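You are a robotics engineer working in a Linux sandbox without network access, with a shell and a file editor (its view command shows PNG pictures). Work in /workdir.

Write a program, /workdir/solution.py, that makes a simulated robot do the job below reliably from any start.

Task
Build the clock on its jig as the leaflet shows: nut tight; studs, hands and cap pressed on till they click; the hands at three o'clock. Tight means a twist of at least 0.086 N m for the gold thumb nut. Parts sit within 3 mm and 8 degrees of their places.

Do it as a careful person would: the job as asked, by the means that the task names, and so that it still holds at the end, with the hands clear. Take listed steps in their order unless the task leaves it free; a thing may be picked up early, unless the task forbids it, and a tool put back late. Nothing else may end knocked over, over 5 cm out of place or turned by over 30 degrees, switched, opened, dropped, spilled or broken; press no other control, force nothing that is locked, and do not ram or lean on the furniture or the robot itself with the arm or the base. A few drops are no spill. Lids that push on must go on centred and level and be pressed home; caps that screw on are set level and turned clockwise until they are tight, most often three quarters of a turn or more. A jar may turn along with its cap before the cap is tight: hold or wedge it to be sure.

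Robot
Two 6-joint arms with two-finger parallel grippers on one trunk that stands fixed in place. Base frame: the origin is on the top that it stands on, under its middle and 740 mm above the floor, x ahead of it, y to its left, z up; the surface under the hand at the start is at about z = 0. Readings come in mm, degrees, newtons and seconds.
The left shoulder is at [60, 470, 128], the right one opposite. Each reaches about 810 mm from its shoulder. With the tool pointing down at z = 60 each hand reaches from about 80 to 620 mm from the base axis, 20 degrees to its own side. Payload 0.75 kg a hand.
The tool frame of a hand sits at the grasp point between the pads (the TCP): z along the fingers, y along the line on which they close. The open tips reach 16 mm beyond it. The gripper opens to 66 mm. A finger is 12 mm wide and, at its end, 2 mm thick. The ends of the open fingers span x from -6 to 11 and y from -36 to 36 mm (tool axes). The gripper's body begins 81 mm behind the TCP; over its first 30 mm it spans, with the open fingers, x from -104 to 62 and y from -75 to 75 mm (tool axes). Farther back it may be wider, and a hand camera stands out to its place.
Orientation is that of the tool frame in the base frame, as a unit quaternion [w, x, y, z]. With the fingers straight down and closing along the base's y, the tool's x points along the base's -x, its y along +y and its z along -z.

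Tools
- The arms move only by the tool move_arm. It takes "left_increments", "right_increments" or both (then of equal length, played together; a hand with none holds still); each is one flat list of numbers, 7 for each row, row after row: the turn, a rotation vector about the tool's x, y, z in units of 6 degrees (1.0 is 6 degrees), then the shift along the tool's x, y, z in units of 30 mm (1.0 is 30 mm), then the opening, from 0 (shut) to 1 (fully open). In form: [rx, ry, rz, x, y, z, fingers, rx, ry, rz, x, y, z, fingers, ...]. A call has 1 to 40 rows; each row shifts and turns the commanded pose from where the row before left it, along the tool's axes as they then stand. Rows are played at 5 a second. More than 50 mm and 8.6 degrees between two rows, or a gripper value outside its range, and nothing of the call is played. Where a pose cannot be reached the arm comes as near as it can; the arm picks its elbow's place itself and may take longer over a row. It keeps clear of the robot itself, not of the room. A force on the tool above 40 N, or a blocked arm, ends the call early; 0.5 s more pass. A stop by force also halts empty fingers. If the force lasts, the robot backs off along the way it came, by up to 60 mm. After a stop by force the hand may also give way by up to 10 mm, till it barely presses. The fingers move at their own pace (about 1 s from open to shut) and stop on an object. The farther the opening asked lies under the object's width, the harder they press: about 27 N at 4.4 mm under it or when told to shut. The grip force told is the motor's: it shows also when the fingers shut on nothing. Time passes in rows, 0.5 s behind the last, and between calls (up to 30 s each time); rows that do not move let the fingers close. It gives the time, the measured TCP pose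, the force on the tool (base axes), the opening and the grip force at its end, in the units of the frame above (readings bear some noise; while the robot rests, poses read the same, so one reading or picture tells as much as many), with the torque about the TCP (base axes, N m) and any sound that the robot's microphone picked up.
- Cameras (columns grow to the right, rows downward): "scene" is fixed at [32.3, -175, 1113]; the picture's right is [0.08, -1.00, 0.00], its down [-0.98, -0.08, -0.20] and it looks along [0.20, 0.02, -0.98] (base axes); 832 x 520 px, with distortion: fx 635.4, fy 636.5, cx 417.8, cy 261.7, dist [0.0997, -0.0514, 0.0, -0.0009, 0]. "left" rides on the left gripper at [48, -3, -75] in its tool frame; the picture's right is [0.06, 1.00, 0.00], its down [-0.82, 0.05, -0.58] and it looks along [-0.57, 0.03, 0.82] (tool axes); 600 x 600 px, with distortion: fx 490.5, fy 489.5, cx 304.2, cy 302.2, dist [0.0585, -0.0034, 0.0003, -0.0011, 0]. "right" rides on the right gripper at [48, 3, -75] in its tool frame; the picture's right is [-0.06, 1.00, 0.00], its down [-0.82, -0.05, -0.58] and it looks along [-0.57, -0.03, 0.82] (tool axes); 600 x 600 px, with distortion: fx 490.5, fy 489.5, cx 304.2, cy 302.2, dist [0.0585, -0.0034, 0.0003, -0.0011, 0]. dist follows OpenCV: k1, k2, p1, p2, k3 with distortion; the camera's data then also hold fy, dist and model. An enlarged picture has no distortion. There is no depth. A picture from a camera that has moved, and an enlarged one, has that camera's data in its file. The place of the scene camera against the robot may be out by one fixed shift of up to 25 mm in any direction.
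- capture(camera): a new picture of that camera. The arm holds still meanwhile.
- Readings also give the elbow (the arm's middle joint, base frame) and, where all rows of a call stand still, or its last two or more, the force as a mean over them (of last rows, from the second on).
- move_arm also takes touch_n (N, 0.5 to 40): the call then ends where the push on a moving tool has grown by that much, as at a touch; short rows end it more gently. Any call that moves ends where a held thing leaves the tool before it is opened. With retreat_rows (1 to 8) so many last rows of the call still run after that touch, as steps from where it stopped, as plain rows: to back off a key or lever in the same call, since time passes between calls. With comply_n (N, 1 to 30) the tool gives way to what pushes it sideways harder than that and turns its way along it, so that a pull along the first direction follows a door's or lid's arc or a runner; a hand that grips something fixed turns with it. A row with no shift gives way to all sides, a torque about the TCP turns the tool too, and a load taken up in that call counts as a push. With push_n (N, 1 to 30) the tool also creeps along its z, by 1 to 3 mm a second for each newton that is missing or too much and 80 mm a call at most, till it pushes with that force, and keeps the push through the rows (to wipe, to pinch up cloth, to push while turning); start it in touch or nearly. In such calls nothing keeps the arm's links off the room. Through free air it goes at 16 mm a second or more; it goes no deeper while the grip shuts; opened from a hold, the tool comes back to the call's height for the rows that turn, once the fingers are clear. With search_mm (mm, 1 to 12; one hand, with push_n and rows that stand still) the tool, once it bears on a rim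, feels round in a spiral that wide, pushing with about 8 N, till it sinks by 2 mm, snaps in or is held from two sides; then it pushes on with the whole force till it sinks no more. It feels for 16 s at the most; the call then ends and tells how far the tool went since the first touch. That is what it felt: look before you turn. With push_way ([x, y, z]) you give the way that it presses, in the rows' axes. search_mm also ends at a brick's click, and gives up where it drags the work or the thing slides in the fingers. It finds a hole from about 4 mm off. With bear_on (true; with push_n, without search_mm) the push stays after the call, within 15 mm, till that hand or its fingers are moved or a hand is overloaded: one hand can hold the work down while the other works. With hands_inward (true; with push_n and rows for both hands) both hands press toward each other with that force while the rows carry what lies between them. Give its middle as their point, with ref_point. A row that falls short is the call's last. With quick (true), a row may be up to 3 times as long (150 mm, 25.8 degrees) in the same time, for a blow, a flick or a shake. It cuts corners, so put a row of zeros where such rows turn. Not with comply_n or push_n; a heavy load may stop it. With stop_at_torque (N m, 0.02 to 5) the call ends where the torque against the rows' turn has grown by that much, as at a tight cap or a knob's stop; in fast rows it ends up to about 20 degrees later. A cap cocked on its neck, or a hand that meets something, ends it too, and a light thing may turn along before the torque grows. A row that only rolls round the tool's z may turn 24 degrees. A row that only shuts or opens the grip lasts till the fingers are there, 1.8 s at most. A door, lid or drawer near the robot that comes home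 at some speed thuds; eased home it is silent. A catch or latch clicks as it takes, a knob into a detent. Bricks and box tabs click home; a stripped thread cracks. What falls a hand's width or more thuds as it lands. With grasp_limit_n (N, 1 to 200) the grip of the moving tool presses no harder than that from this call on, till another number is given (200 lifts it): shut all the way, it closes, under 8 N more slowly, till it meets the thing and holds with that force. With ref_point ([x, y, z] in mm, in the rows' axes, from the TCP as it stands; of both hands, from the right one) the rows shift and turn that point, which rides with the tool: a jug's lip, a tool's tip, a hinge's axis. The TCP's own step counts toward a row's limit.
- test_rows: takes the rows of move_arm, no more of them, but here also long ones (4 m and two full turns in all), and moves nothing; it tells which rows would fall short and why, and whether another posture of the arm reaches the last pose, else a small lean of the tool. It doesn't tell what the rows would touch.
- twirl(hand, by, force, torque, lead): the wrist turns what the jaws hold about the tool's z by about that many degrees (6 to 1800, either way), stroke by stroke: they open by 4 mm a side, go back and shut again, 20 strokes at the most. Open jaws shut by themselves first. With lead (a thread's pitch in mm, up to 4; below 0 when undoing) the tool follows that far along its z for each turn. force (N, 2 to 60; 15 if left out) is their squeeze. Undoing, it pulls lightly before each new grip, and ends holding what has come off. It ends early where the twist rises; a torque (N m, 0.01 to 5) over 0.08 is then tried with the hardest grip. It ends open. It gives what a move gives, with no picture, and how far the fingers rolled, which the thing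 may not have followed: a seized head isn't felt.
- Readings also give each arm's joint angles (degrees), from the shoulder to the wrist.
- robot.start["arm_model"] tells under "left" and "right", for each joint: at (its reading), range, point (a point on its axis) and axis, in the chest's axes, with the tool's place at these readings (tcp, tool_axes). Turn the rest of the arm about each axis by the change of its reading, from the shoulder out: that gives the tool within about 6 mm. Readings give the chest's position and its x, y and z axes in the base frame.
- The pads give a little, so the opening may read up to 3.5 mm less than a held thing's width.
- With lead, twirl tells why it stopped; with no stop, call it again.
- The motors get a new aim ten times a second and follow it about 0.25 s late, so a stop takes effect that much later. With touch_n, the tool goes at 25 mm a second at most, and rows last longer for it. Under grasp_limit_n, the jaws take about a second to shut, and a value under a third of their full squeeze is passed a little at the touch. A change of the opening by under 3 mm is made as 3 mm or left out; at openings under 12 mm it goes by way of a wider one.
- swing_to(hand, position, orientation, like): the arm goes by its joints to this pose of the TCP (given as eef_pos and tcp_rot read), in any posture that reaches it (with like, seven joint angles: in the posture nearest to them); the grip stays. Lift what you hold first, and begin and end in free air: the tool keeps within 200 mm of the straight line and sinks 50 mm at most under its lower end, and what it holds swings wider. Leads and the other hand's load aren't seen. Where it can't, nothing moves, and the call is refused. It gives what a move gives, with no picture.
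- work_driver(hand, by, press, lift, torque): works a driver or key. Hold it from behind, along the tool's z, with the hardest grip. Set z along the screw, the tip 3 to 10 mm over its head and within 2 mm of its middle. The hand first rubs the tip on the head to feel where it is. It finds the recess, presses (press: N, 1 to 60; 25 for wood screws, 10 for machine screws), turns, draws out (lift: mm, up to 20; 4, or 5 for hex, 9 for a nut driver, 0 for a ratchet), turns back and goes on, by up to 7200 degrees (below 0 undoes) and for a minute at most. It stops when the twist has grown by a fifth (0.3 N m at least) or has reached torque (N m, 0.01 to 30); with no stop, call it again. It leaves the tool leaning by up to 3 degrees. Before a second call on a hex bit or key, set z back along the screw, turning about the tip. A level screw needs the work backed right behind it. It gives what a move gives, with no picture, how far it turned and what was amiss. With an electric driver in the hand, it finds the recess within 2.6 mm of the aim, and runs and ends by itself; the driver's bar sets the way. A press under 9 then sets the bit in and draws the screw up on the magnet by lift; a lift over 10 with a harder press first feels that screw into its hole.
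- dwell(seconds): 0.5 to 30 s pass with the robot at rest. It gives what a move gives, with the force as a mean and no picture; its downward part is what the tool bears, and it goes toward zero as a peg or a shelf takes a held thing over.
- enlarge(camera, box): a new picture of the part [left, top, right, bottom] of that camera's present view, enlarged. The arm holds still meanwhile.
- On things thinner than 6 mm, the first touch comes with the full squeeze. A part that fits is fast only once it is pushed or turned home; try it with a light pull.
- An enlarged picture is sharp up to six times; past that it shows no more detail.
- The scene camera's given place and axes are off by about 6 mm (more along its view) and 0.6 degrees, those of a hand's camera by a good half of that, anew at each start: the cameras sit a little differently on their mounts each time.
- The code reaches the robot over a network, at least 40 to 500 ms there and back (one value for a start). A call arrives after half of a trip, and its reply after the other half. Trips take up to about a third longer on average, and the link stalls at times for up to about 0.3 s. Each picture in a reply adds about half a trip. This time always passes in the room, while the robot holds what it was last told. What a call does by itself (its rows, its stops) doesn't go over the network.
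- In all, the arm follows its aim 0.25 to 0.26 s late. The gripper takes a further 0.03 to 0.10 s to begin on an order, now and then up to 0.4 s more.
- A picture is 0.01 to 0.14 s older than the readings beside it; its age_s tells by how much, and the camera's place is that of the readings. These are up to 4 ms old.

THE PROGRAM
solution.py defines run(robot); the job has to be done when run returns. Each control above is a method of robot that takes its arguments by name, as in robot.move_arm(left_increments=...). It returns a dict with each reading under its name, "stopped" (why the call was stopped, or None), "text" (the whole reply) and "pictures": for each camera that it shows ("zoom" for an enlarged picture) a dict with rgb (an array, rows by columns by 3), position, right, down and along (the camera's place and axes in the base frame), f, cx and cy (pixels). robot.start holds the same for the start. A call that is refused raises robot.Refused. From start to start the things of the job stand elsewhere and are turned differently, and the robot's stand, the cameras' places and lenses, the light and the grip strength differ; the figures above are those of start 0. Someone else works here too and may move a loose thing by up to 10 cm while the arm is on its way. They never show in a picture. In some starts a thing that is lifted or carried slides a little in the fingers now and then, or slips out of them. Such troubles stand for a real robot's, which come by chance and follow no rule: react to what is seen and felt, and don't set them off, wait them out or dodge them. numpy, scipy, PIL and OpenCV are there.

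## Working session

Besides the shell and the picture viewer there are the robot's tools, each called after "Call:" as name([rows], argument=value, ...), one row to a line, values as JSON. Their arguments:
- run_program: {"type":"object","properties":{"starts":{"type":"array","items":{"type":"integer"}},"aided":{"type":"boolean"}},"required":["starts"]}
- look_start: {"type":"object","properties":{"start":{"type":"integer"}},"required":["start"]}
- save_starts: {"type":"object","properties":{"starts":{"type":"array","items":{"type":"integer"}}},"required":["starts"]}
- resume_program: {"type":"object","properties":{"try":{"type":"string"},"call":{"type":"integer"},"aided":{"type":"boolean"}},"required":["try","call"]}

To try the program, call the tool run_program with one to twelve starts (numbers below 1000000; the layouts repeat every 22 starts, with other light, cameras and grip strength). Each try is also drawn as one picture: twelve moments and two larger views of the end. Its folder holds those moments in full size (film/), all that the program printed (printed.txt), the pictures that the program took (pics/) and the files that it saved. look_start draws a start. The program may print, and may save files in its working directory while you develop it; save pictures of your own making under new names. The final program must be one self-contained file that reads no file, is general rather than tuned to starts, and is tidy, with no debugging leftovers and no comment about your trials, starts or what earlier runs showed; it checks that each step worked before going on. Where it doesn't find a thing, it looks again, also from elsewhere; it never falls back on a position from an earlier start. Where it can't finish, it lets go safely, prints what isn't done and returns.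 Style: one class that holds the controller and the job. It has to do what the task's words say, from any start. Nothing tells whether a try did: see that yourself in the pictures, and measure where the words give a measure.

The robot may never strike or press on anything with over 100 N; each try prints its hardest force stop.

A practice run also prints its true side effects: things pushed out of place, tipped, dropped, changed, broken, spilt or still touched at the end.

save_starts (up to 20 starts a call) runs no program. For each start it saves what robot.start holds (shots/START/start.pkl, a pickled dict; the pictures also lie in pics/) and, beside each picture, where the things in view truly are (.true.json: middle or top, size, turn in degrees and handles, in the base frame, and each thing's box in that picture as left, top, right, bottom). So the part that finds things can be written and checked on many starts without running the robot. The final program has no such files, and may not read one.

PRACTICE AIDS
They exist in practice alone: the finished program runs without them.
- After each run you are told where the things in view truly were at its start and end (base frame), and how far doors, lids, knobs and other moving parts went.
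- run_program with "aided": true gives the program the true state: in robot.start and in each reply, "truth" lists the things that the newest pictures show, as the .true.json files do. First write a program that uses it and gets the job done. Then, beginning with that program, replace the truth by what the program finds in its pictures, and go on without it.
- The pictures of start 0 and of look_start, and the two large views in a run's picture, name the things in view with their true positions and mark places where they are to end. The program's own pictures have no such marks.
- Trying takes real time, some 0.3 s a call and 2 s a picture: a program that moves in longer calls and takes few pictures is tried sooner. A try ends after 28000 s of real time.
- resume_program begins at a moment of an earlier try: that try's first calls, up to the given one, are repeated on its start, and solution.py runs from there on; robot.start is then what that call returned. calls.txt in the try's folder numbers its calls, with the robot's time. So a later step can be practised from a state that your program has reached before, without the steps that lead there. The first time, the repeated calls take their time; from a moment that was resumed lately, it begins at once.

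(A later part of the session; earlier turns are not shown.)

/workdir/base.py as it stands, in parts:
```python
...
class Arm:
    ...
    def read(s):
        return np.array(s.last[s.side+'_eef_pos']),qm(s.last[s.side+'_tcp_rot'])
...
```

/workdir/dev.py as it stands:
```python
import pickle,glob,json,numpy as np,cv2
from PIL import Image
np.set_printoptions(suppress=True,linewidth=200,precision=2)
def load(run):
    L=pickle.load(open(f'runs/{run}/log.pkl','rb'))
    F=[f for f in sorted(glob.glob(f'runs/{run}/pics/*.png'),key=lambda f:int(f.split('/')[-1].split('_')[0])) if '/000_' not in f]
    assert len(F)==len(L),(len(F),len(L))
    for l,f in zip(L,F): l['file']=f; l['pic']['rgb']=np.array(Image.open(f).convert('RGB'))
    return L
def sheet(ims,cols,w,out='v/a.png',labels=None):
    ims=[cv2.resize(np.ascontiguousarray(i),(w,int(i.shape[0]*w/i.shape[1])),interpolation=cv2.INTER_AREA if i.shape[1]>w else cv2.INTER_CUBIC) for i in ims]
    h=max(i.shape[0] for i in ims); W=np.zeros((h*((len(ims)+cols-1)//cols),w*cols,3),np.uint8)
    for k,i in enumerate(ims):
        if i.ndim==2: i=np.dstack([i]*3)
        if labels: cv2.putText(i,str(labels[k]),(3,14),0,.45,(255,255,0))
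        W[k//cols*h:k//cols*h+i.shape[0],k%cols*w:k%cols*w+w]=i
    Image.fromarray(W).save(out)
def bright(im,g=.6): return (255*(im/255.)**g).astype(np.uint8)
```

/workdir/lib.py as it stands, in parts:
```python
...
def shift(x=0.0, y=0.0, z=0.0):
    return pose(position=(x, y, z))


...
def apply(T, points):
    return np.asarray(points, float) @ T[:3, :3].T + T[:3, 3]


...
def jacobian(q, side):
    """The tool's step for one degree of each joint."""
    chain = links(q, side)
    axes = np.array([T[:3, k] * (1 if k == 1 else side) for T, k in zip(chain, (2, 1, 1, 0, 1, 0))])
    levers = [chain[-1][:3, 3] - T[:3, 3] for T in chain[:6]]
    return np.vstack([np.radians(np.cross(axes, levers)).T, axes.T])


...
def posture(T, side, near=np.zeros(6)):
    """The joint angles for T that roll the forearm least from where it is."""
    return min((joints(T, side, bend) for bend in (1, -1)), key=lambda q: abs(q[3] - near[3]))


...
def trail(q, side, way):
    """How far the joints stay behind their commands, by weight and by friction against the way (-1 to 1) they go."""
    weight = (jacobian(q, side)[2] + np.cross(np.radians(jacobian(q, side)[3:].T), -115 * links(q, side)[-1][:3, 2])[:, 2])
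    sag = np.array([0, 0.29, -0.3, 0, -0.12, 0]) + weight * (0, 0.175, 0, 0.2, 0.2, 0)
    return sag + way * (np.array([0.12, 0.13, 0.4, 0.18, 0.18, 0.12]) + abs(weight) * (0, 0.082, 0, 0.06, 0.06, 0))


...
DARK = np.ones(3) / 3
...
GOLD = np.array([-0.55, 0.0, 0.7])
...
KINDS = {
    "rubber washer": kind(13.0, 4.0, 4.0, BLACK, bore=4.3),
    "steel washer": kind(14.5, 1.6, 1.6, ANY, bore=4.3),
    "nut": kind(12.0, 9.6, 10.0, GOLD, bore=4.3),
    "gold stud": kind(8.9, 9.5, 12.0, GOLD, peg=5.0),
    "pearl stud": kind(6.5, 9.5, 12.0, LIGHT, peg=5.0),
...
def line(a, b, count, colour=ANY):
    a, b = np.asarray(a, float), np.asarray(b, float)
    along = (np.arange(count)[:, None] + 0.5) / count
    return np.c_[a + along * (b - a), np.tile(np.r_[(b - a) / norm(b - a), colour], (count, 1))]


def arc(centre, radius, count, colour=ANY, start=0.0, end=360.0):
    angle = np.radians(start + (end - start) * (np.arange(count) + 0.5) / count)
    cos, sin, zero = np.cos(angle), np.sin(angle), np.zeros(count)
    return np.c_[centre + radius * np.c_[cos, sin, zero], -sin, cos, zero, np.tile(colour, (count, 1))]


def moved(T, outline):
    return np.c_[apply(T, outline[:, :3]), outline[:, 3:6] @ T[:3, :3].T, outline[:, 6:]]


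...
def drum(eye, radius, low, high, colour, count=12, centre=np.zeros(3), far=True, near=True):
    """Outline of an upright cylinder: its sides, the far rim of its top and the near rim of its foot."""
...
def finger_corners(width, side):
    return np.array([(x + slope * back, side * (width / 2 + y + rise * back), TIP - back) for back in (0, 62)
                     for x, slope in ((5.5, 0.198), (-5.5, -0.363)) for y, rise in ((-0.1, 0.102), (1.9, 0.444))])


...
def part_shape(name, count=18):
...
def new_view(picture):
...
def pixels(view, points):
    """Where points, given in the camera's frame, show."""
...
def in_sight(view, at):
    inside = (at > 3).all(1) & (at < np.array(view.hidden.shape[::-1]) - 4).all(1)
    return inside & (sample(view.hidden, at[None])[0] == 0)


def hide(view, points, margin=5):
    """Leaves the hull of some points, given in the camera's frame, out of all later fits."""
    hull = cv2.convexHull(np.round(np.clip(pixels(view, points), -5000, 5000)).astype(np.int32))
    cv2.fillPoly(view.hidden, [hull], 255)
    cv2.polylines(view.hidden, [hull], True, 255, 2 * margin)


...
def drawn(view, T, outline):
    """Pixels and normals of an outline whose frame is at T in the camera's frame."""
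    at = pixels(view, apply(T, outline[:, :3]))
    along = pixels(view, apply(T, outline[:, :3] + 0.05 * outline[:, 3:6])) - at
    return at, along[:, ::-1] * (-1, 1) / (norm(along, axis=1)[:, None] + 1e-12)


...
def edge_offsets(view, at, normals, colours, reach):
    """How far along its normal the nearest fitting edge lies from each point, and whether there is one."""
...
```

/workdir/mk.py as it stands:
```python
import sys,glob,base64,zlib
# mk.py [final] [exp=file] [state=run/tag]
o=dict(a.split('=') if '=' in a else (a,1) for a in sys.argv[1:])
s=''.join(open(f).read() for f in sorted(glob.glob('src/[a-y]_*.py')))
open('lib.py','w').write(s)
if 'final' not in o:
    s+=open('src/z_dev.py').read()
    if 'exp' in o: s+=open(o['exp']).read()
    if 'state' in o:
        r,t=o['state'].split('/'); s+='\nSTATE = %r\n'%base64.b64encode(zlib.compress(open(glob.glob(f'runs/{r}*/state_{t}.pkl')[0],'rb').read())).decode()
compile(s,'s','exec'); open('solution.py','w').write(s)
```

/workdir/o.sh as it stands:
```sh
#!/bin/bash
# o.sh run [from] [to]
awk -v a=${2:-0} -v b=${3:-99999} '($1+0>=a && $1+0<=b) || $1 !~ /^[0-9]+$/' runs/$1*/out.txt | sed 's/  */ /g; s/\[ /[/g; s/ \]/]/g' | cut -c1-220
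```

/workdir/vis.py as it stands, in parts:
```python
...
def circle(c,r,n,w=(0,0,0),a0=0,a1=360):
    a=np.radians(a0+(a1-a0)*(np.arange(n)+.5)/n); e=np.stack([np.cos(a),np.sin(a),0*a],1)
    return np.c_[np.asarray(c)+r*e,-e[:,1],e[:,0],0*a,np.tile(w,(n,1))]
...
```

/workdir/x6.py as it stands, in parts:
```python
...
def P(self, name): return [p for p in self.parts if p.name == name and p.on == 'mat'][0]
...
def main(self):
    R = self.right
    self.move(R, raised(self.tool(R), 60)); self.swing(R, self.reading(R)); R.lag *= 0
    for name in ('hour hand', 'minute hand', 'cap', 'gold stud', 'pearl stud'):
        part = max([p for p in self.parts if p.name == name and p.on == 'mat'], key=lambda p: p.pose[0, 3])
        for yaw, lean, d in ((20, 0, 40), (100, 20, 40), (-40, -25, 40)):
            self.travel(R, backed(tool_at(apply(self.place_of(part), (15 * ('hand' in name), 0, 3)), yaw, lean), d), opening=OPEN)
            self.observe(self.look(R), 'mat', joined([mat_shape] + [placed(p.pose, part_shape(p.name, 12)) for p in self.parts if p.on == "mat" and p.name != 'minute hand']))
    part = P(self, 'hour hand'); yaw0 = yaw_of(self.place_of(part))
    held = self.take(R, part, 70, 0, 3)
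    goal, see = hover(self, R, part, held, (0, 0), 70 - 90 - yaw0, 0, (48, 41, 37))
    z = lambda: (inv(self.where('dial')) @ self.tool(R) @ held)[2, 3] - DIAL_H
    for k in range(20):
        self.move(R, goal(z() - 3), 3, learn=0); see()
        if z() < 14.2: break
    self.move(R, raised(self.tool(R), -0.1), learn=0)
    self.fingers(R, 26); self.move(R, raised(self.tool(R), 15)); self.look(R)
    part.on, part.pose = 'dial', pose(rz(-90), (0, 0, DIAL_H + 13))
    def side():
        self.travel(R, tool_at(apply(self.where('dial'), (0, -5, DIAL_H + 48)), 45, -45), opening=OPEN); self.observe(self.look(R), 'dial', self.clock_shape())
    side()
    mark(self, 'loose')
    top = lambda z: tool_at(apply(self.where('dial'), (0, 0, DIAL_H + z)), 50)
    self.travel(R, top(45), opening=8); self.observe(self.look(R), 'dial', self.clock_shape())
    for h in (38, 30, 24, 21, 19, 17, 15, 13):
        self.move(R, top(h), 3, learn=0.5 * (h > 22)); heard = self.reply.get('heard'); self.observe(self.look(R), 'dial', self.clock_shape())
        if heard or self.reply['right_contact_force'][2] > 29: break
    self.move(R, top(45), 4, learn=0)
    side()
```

```bash
cd /workdir && ./o.sh 022 22 27 | grep -v "File\|~\|self\." | cut -c1-200; cat > t2.py <<'E'
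import sys; from dev import *
import lib; from lib import *
from scipy.optimize import least_squares
run='runs/022_start0'
log,fits=pickle.load(open(run+'/log.pkl','rb'))
st=pickle.load(open('runs/020_start0/state_end.pkl','rb'))
F=sorted(glob.glob(run+'/pics/*.png'),key=lambda f:int(f.split('/')[-1].split('_')[0]))
idx=[i for i,l in enumerate(log) if i and l[2].get('pictures')]; files=dict(zip(idx[::-1],F[::-1]))
V=[]
for i in idx:
    if 'seen' in log[i][2]:
        v=new_view({**log[i][2]['pictures']['right'],'rgb':np.array(Image.open(files[i]).convert('RGB'))}); v.camera=inv(log[i][2]['seen']['mat']); v.i=i
        for s in (1,-1): hide(v,apply(inv(st['right'].lens),finger_corners(66,s)))
        V.append(v)
pickle.dump((V,st['parts']),open('views.pkl','wb'))
ims=[]
for name in ('hour hand','minute hand','cap','gold stud','pearl stud'):
    c=[]
    for p in st['parts']:
      if p.name==name and p.on=='mat':
        for v in V:
            T=inv(v.camera)@p.pose; o=part_shape(name)(inv(T)[:3,3]); at,_=drawn(v,T,o)
            if in_sight(v,at).mean()>.9: c.append((T[2,3],v,at))
    c.sort(key=lambda e:e[0])
    for _,v,at in c[:3]:
        m=(at.min(0)+at.max(0))/2; h=(at.max(0)-at.min(0)).max()/2+8; k=130/h
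        M=np.array([[k,0,130-k*m[0]],[0,k,130-k*m[1]]]); im=cv2.warpAffine(np.clip(v.image*1.2,0,255).astype(np.uint8),M,(260,260),flags=cv2.INTER_CUBIC)
        for p in at: cv2.circle(im,tuple(np.round((M@np.r_[p,1])*8).astype(int)),8,(0,255,0),-1,cv2.LINE_AA,3)
        ims.append(im)
sheet([ims[3*j+i] for i in range(3) for j in range(5)],5,260)
E
python3 t2.py; python3 - <<'E'
s=open('/workdir/x6.py').read()
a=s.index("    for name in ('hour hand', 'minute hand', 'cap', 'gold"); b=s.index("    part = P(self, 'hour hand')")
open('/workdir/x6.py','w').write(s[:a]+s[b:])
E
python3 mk.py exp=x6.py state=020_start0/end
```

```text
22 see right mat True m0.91 n249 s1.1 [-0.1 -0.3 -0.3 0.1 0.2 0.1] [315.4 -392.8 -0.] y7.5 t0.0
23 653s travel/main r n16 tips [254.2 -465.3 54.4] err [-0.2 -2.8 1.8] 0.2 F [1 1 5] w 65.5
24 see right mat True m0.87 n301 s0.3 [-0.2 0.2 -0.1 -0.1 -0. -0.] [315.4 -392.8 -0.] y7.5 t0.0
25 !! move_arm stopped in row 15 (right hand): the arm was blocked (upper arm on something outside); the commanded pose is now the measured one ['the right upper arm leant on something, up to 45 N', '
25 657s travel/main r n24 tips [241.9 -471.3 104.2] err [4.4 -7. 54.] 61.1 F [2 -1 -4] w 65.5
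26 !! move_arm stopped in row 5 (right hand): the force on the tool passed its limit at 40 N (the readings are from after the stop); the commanded pose is now the measured one ['the right upper arm le
26 659s travel/main r n14 tips [244. -473.7 125.8] err [7.1 -9.6 75.5] 48.0 F [18 5 -5] w 65.5
27 !! move_arm stopped in row 6 (right hand): the arm was blocked (upper arm on something outside); the commanded pose is now the measured one ['the right upper arm leant on something, up to 47 N', 's
27 660s travel/main r n14 tips [246.1 -471.1 145.3] err [9.5 -7.7 95.3] 39.2 F [16 3 -5] w 65.5
27 Traceback (most recent call last):
 main(self); mark(self, 'end')
 raise Unfinished("the %s arm was stopped on its way" % arm.name)
<run_path>.Unfinished: the right arm was stopped on its way
```

View /workdir/v/a.png

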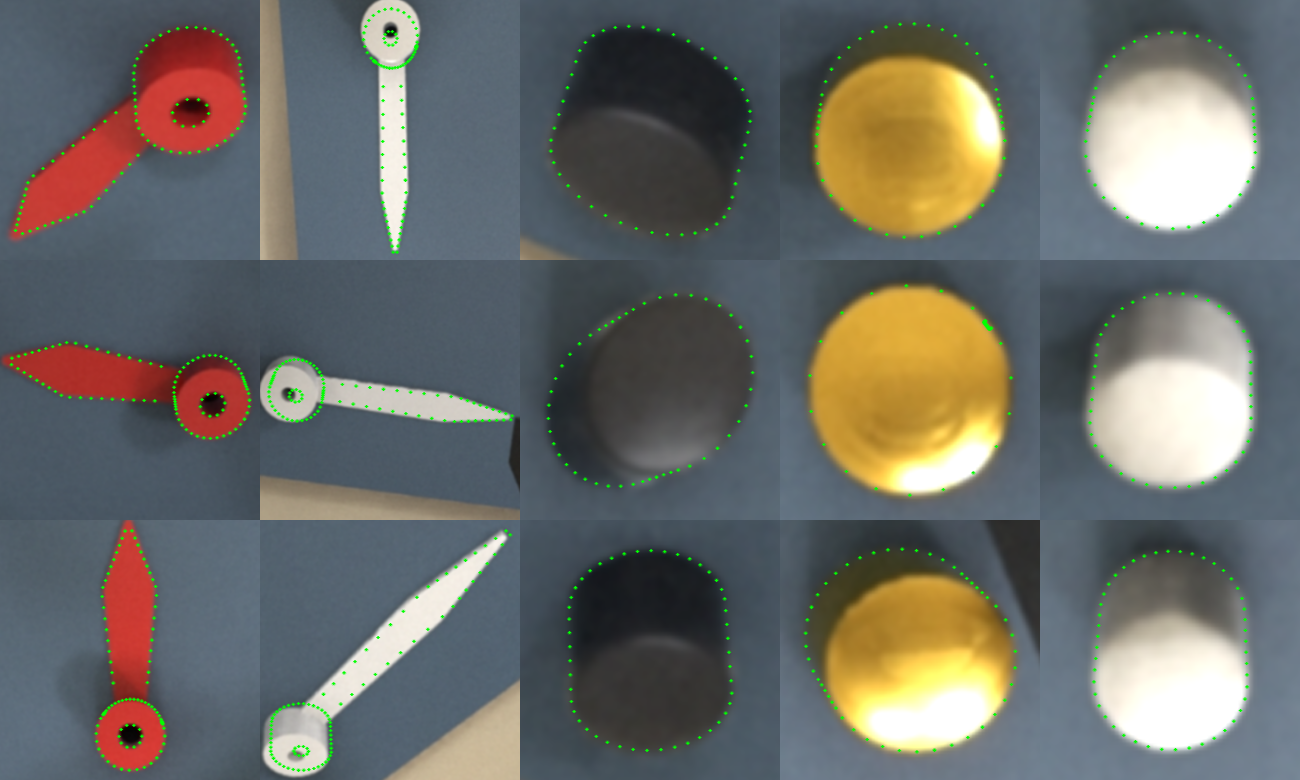

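Call:
resume_program(try="020_start0", call=410)

```text
start 0: the program ran to its end; ended at 656 s after 66 calls; force stops 0; side effects: none; picture: runs/023_start0/film.png
truly, at the start (base frame, mm): clock movement middle [436.0, 119.0, 30.0], turned -3.0 degrees; poured dial middle [261.0, -19.0, 43.0], turned -41.0 degrees; rubber washer middle [340.0, -316.0, 22.0], turned 98.0 degrees; steel washer middle [347.0, -369.0, 21.0], turned 98.0 degrees; gold thumb nut middle [354.0, -421.0, 16.0], turned 98.0 degrees; gold stud middle [261.0, -472.0, 14.0], turned 98.0 degrees; gold stud middle [300.0, -418.0, 14.0], turned 98.0 degrees; gold stud middle [203.0, -383.0, 14.0], turned 98.0 degrees; gold stud middle [209.0, -430.0, 14.0], turned 98.0 degrees; pearl stud middle [196.0, -335.0, 14.0], turned 98.0 degrees; pearl stud middle [248.0, -376.0, 14.0], turned 98.0 degrees; pearl stud middle [216.0, -478.0, 14.0], turned 98.0 degrees; pearl stud middle [288.0, -323.0, 14.0], turned 98.0 degrees; pearl stud middle [255.0, -424.0, 14.0], turned 98.0 degrees; pearl stud middle [307.0, -465.0, 14.0], turned 98.0 degrees; pearl stud middle [294.0, -370.0, 14.0], turned 98.0 degrees
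truly, at the end (base frame, mm): clock movement middle [311.0, -185.0, 57.0], turned -90.0 degrees; poured dial middle [299.0, -184.0, 49.0], turned -90.0 degrees; steel washer middle [299.0, -184.0, 53.0], turned 108.0 degrees; gold thumb nut middle [298.0, -185.0, 59.0], turned 21.0 degrees; gold stud middle [261.0, -472.0, 14.0], turned 98.0 degrees; gold stud middle [209.0, -430.0, 14.0], turned 98.0 degrees; pearl stud middle [248.0, -377.0, 14.0], turned 98.0 degrees; pearl stud middle [215.0, -478.0, 14.0], turned 98.0 degrees; pearl stud middle [255.0, -424.0, 14.0], turned 98.0 degrees; pearl stud middle [307.0, -465.0, 14.0], turned 98.0 degrees; pearl stud middle [294.0, -370.0, 14.0], turned 98.0 degrees; short hour hand middle [298.0, -203.0, 69.0], turned -92.0 degrees; long minute hand middle [440.0, -420.0, 15.0], turned 8.0 degrees; black end cap middle [390.0, -460.0, 16.0], turned 98.0 degrees; blue tile middle [298.0, 370.0, 5.0], turned 88.0 degrees; blue tile middle [383.0, 370.0, 5.0], turned 92.0 degrees
```

```bash
cd /workdir && ./o.sh 023 10 | grep -v "see right"
```

```text
11 fingers 0 -> 13.0 26.8
11 grip [-0.22 0.35 19.08]
12 614s take/main r n5 tips [390.5 -310.6 36.3] err [-0.2 -0. -2.8] 0.1 F [0 0 -7] w 13.0
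13 held 0.6349206349206349 [-0.13 0.41 -0.02 -1.1 -3.9 0.] [-0.35 0.41 19.06]
14 616s travel/hover r n9 tips [296. -187. 101.7] err [1. -0.9 -1.1] 0.3 F [1 2 4] w 13.0
15 held m0.45 [0.2 -0.1 0.1 -0.4 2.7 0.8] off [0.92 -1.11 46.45] tilt 2.0 yaw -91.2
16 618s hover/main r n2 tips [294.4 -187. 94.2] err [-0.6 -0.9 -1.6] 0.1 F [1 1 4] w 13.0
17 held m0.58 [0.1 -0.1 0.1 -0.5 2. 0.4] off [-0.55 -0.87 39.52] tilt 2.7 yaw -90.4
18 619s hover/main r n1 tips [295.5 -187.2 90.8] err [0.4 -1. -1.1] 0.2 F [0 1 4] w 13.0
19 held m0.59 [0.2 -0.4 -0.2 -0.4 1.8 1.4] off [0.52 -1.48 36.07] tilt 2.5 yaw -91.4
20 620s main/run r n2 tips [294.8 -186.4 87.7] err [-0.2 -0.2 -0.] 0.2 F [1 0 4] w 13.0
21 held m0.58 [0.3 -0.4 -0.1 -0.2 4.3 2.2] off [-0.18 -0.73 33.02] tilt 1.1 yaw -92.4
22 622s main/run r n2 tips [294.2 -186.7 84.5] err [-0.8 -0.6 -0.2] 0.2 F [1 1 5] w 13.0
23 held m0.61 [0.2 -0.3 0.1 -0.4 3.3 1.4] off [-0.51 -0.81 29.64] tilt 1.7 yaw -91.6
24 623s main/run r n2 tips [294.6 -186.1 82.3] err [-0.4 0. 0.8] 0.2 F [0 0 4] w 13.0
25 held m0.58 [0.3 -0.4 -0.1 -0.3 2.5 1.5] off [-0.11 -0.34 27.55] tilt 2.2 yaw -91.7
26 624s main/run r n2 tips [295. -185.9 80.7] err [-0. 0.3 1.4] 0.3 F [0 0 4] w 13.0
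27 held m0.63 [0.3 -0.4 -0.1 -0.1 2.7 1.8] off [0.15 -0.21 25.98] tilt 2.0 yaw -92.0
28 626s main/run r n2 tips [294.7 -186.4 79.2] err [-0.3 -0.2 1.5] 0.2 F [1 1 4] w 13.0
29 held m0.55 [0.2 -0.4 -0.1 -0.3 1.8 1.7] off [-0.04 -0.49 24.49] tilt 2.9 yaw -91.8
30 627s main/run r n2 tips [294.4 -186.8 77.3] err [-0.6 -0.6 1.1] 0.1 F [1 1 4] w 13.0
31 held m0.52 [0.1 -0.3 0. -0.1 0.1 1.3] off [-0.35 -0.67 22.55] tilt 4.3 yaw -91.4
32 628s main/run r n2 tips [294.8 -186.3 75.4] err [-0.2 -0.1 1.] 0.1 F [1 0 5] w 13.0
33 held m0.50 [0. -0.3 -0.1 -0.1 -1. 0.8] off [-0.01 -0.19 20.67] tilt 5.4 yaw -90.8
34 630s main/run r n2 tips [294.7 -186.1 74.] err [-0.3 0.2 1.6] 0.2 F [1 0 4] w 13.0
35 held m0.54 [-0. -0.2 -0. -0. -1.5 0.6] off [-0.16 -0.01 19.26] tilt 5.8 yaw -90.6
36 631s main/run r n2 tips [294.9 -186. 72.1] err [-0.2 0.2 1.1] 0.2 F [0 0 5] w 13.0
37 held m0.49 [0.1 -0.2 0. -0.1 0.9 0.5] off [-0.12 -0.15 17.16] tilt 3.5 yaw -90.6
38 632s main/run r n2 tips [294.9 -185.8 69.6] err [-0.2 0.4 0.6] 0.2 F [-1 0 5] w 13.0
39 held m0.48 [0.2 -0.2 -0.2 -0.1 -0.7 0.5] off [-0.14 -0.14 15.] tilt 4.9 yaw -90.5
40 634s main/run r n2 tips [294.8 -186.3 68.8] err [-0.3 -0. 2.2] 0.2 F [0 0 12] w 13.0
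41 held m0.46 [0.1 -0.2 -0.2 -0.1 -1.1 0.3] off [-0.1 -0.18 14.32] tilt 5.2 yaw -90.2
42 635s main/run r n1 tips [294.9 -186.2 69.1] err [-0. 0. 0.3] 0.1 F [3 2 0] w 13.0
43 fingers 26 -> 26.1 0.2
44 637s main/run r n2 tips [294.3 -186.9 83.3] err [-0.6 -0.8 -0.9] 0.1 F [1 2 -6] w 26.1
46 639s travel/side r n9 tips [295.4 -190.6 100.7] err [0.5 -0.1 0.8] 0.4 F [0 0 4] w 66.1
47 MARK loose cpu 5
48 642s travel/main r n9 tips [295. -186.7 96.7] err [-0. -1.3 -0.4] 0.3 F [0 0 4] w 8.1
50 644s main/run r n3 tips [294.6 -186.4 89.7] err [-0.4 -0.7 -0.] 0.2 F [1 0 4] w 8.1
52 645s main/run r n3 tips [294.8 -185.8 81.2] err [-0.2 -0.2 -0.5] 0.2 F [0 1 6] w 8.1
54 646s main/run r n2 tips [294.5 -185.1 75.9] err [-0.3 0.6 0.2] 0.2 F [0 1 4] w 8.1
56 648s main/run r n2 tips [294.5 -185. 74.] err [-0.5 0.7 1.3] 0.1 F [0 1 9] w 8.1
58 649s main/run r n2 tips [294.6 -185.2 73.9] err [-0.4 0.5 3.2] 0.2 F [-1 0 14] w 8.1
60 650s main/run r n2 tips [294.5 -185. 73.8] err [-0.5 0.6 5.2] 0.4 F [0 -1 18] w 8.1
62 !! move_arm None ['heard: snap']
62 652s main/run r n3 tips [294.5 -185. 72.8] err [-0.6 0.6 6.2] 0.5 F [-1 -2 19] w 8.1
64 654s main/run r n6 tips [294.9 -185.5 94.4] err [-0. 0. -2.3] 0.3 F [1 2 -7] w 8.1
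65 656s travel/side r n9 tips [294.6 -189.8 100.2] err [-0.1 0.6 0.5] 0.2 F [-2 2 4] w 65.8
66 MARK end cpu 6
```

```bash
cd /workdir && cat > t3.py <<'E'
from dev import *
import lib; from lib import *
from scipy.optimize import least_squares
np.set_printoptions(suppress=True,precision=2,linewidth=200)
V,parts=pickle.load(open('views.pkl','rb'))
def fitp(make,x,poses):
    x=np.array(x,float)
    for reach in (7,5,3,2.5):
        obs=[]
        for v in V:
          for P in poses:
            T=inv(v.camera)@P; eye=inv(T)[:3,3]; o=make(x,eye); at,n=drawn(v,T,o); off,f=edge_offsets(v,at,n,o[:,6:],reach); k=f&in_sight(v,at)
            if k.sum()>10: obs.append((v,T,eye,k,at+n*off[:,None],n))
        def res(x): return np.concatenate([((pixels(v,apply(T,make(x,eye)[:,:3]))-t)*n).sum(1)[k] for v,T,eye,k,t,n in obs])
        r=least_squares(res,x,loss='cauchy',f_scale=.5,diff_step=None,x_scale=1); x=r.x
    print(x,len(obs),np.median(abs(r.fun)).round(2))
for name,x0 in (('hour hand',[0,0,7.5,8,2.5,3.7,30.4,6,42.6,1]),('minute hand',[-2,0,7.5,8,1.7,3.1,46,4,63.5,1])):
    c=KINDS[name].colour
    def make(x,eye):
        b=((13,x[5]),(x[6],x[7]),(x[8],0.6)); C=[(a,-y,x[9]) for a,y in b]+[(a,y,x[9]) for a,y in b[::-1]]
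        return moved(shift(x[0],x[1]),np.vstack([drum(eye,x[2],0,x[3],c,18),arc(np.array([0,0,x[3]]),x[4],12,DARK if 'min' in name else -c)]+[line(C[k],C[k+1],12,c) for k in (0,1,3,4)]))
    fitp(make,x0,[p.pose for p in parts if p.name==name])
fitp(lambda x,eye: arc(np.array([0,0,x[1]]),x[0],36,GOLD),[8.8,9.5],[p.pose for p in parts if p.name=='gold stud' and p.on=='mat'])
for n in ('pearl stud','cap','gold stud'):
    fitp(lambda x,eye: drum(eye,x[0],x[2],x[1],KINDS[n].colour,18),[KINDS[n].radius,9.5,0.1],[p.pose for p in parts if p.name==n and p.on=='mat'])
E
python3 t3.py
```

```text
[-0.05  0.01  7.47  8.13  2.5   4.27 30.93  5.66 44.44  0.81] 6 0.28
[-1.94  0.07  7.49  8.17  1.76  3.71 43.34  4.11 62.42  1.1 ] 9 0.2
[8.93 9.11] 5 0.29
[6.56 9.26 0.18] 10 0.14
[ 5.99  8.75 -0.08] 6 0.33
[ 8.89  9.3  -0.16] 5 0.44
```

```bash
cd /workdir && cat > t4.py <<'E'
import pickle,glob,sys
from lib import *
np.set_printoptions(suppress=True,precision=3,linewidth=200)
for runs in (['020_start0','023_start0','016_start0','018_start0'],['012_start8'],['010_start1'],['007_start13']):
  X=[];Y=[];W=[]
  for r in runs:
    log,_=pickle.load(open('runs/%s/log.pkl'%r,'rb'))
    for n,k,d in log:
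        if 'dev' in d and d['dev']['side']==1 and r!='020_start0':
            q=d['dev']['q']; qc=posture(d['dev']['command'],1,q); J=jacobian(q,1)
            tau=np.degrees(J[:3].T@d['right_contact_force'])/1000+J[3:].T@d['right_moment']
            X.append(qc-q-trail(q,1,0*q)); Y.append(-tau)
  X=np.array(X);Y=np.array(Y)
  print(runs,len(X))
  for j in range(6):
    a,b=np.polyfit(X[:,j],Y[:,j],1); print(j+1,'K %.2f Nm/deg off %.2f deg  corr %.2f resid %.2f deg'%(a,-b/a,np.corrcoef(X[:,j],Y[:,j])[0,1],np.std(Y[:,j]/a-X[:,j])))
E
python3 t4.py
```

```text
['020_start0', '023_start0', '016_start0', '018_start0'] 120
1 K 0.30 Nm/deg off 0.08 deg  corr 0.23 resid 0.71 deg
2 K 1.70 Nm/deg off -0.04 deg  corr 0.67 resid 0.62 deg
3 K 3.10 Nm/deg off -0.03 deg  corr 0.63 resid 0.46 deg
4 K 0.13 Nm/deg off 0.24 deg  corr 0.22 resid 0.85 deg
5 K 0.63 Nm/deg off -0.55 deg  corr 0.17 resid 1.59 deg
6 K 0.04 Nm/deg off 0.00 deg  corr 0.33 resid 0.89 deg
['012_start8'] 36
1 K 0.54 Nm/deg off 0.14 deg  corr 0.23 resid 0.61 deg
2 K 1.82 Nm/deg off -0.02 deg  corr 0.76 resid 0.53 deg
3 K 2.58 Nm/deg off -0.01 deg  corr 0.62 resid 0.51 deg
4 K 0.00 Nm/deg off 76.32 deg  corr 0.00 resid 679.58 deg
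5 K 0.87 Nm/deg off -0.12 deg  corr 0.22 resid 1.16 deg
6 K 0.05 Nm/deg off -0.12 deg  corr 0.35 resid 0.62 deg
['010_start1'] 0Traceback (most recent call last):
  File "/workdir/t4.py", line 16, in <module>
    a,b=np.polyfit(X[:,j],Y[:,j],1); print(j+1,'K %.2f Nm/deg off %.2f deg  corr %.2f resid %.2f deg'%(a,-b/a,np.corrcoef(X[:,j],Y[:,j])[0,1],np.std(Y[:,j]/a-X[:,j])))
                   ~^^^^^
IndexError: too many indices for array: array is 1-dimensional, but 2 were indexed
```

```bash
cd /workdir && cat > t4.py <<'E'
import pickle,glob,sys
from lib import *
np.set_printoptions(suppress=True,precision=2,linewidth=200)
for r,cs in (('023_start0',[52,54,56,58,60,62,64]),('018_start0',[1,10,12,25,27]),('014_start0',[37,40])):
    log,_=pickle.load(open('runs/%s/log.pkl'%r,'rb'))
    for c in cs:
            d=log[c][2]
            q=d['dev']['q']; qc=posture(d['dev']['command'],1,q); J=jacobian(q,1)
            tau=np.degrees(J[:3].T@d['right_contact_force'])/1000+J[3:].T@d['right_moment']
            print(c,qc-q-trail(q,1,0*q),-tau,d['right_contact_force'])
E
python3 t4.py
```

```text
52 [-0.13  0.8   0.03  0.36  0.15 -0.45] [-0.15  1.82  1.62  0.02 -0.03  0.01] [0.4, 1.1, 5.5]
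54 [-0.13  0.66  0.32  0.15 -0.18 -0.25] [-0.17  1.47  1.2   0.01 -0.1   0.03] [0.1, 0.7, 4.5]
56 [-0.19  0.78  0.41 -0.1  -0.34 -0.09] [-0.45  2.89  2.25 -0.33 -0.18 -0.04] [-0.5, 1.4, 8.6]
58 [-0.2   0.94  0.58  0.07 -0.65 -0.08] [-0.29  4.96  3.17 -0.04 -0.62  0.02] [-1.3, -0.5, 14.5]
60 [-0.16  1.24  0.59 -0.22 -0.72  0.09] [ 0.12  6.17  4.2  -0.09 -0.57 -0.02] [-0.2, -0.7, 17.9]
62 [-0.22  1.41  0.57 -0.04 -0.76 -0.36] [ 0.    6.69  4.21  0.09 -0.77  0.02] [-1.2, -1.6, 19.3]
64 [-0.11 -0.75 -0.83  0.1   0.82  0.01] [-0.32 -2.36 -1.05 -0.17  0.65  0.01] [0.8, 2.3, -7.0]
1 [ 0.04 -0.58  0.31  0.09  0.02  0.63] [-0.17 -0.9   3.21  0.    2.34  0.07] [8.0, 10.2, -3.6]
10 [ 0.14  0.82 -0.42  0.13  0.06  0.27] [ 0.5  -0.45 -3.51  0.24 -2.08 -0.05] [-5.6, -9.0, 0.2]
12 [-0.11 -0.47  0.49  0.15 -0.1   0.13] [-0.16  0.05  3.43 -0.27  2.04 -0.06] [6.8, 9.2, -0.8]
25 [-0.14  0.55 -0.09  0.16 -0.37  0.5 ] [-0.09 -0.32 -3.69  0.01 -2.15  0.04] [-7.3, -9.0, 0.3]
27 [-0.1  -0.65  0.58  0.01 -0.21  0.29] [-0.08  0.72  2.9  -0.13  1.87 -0.  ] [4.6, 6.0, -0.1]
37 [-0.2   0.43 -0.03 -0.26  0.47  0.45] [ 1.38  0.44 -1.95 -1.16  1.07  0.  ] [0.5, -8.0, 2.9]
40 [-0.16 -0.52  0.53 -0.02  0.57 -0.04] [-1.34 -0.95  1.41  0.62 -1.11 -0.01] [-1.5, 6.3, -4.4]
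```

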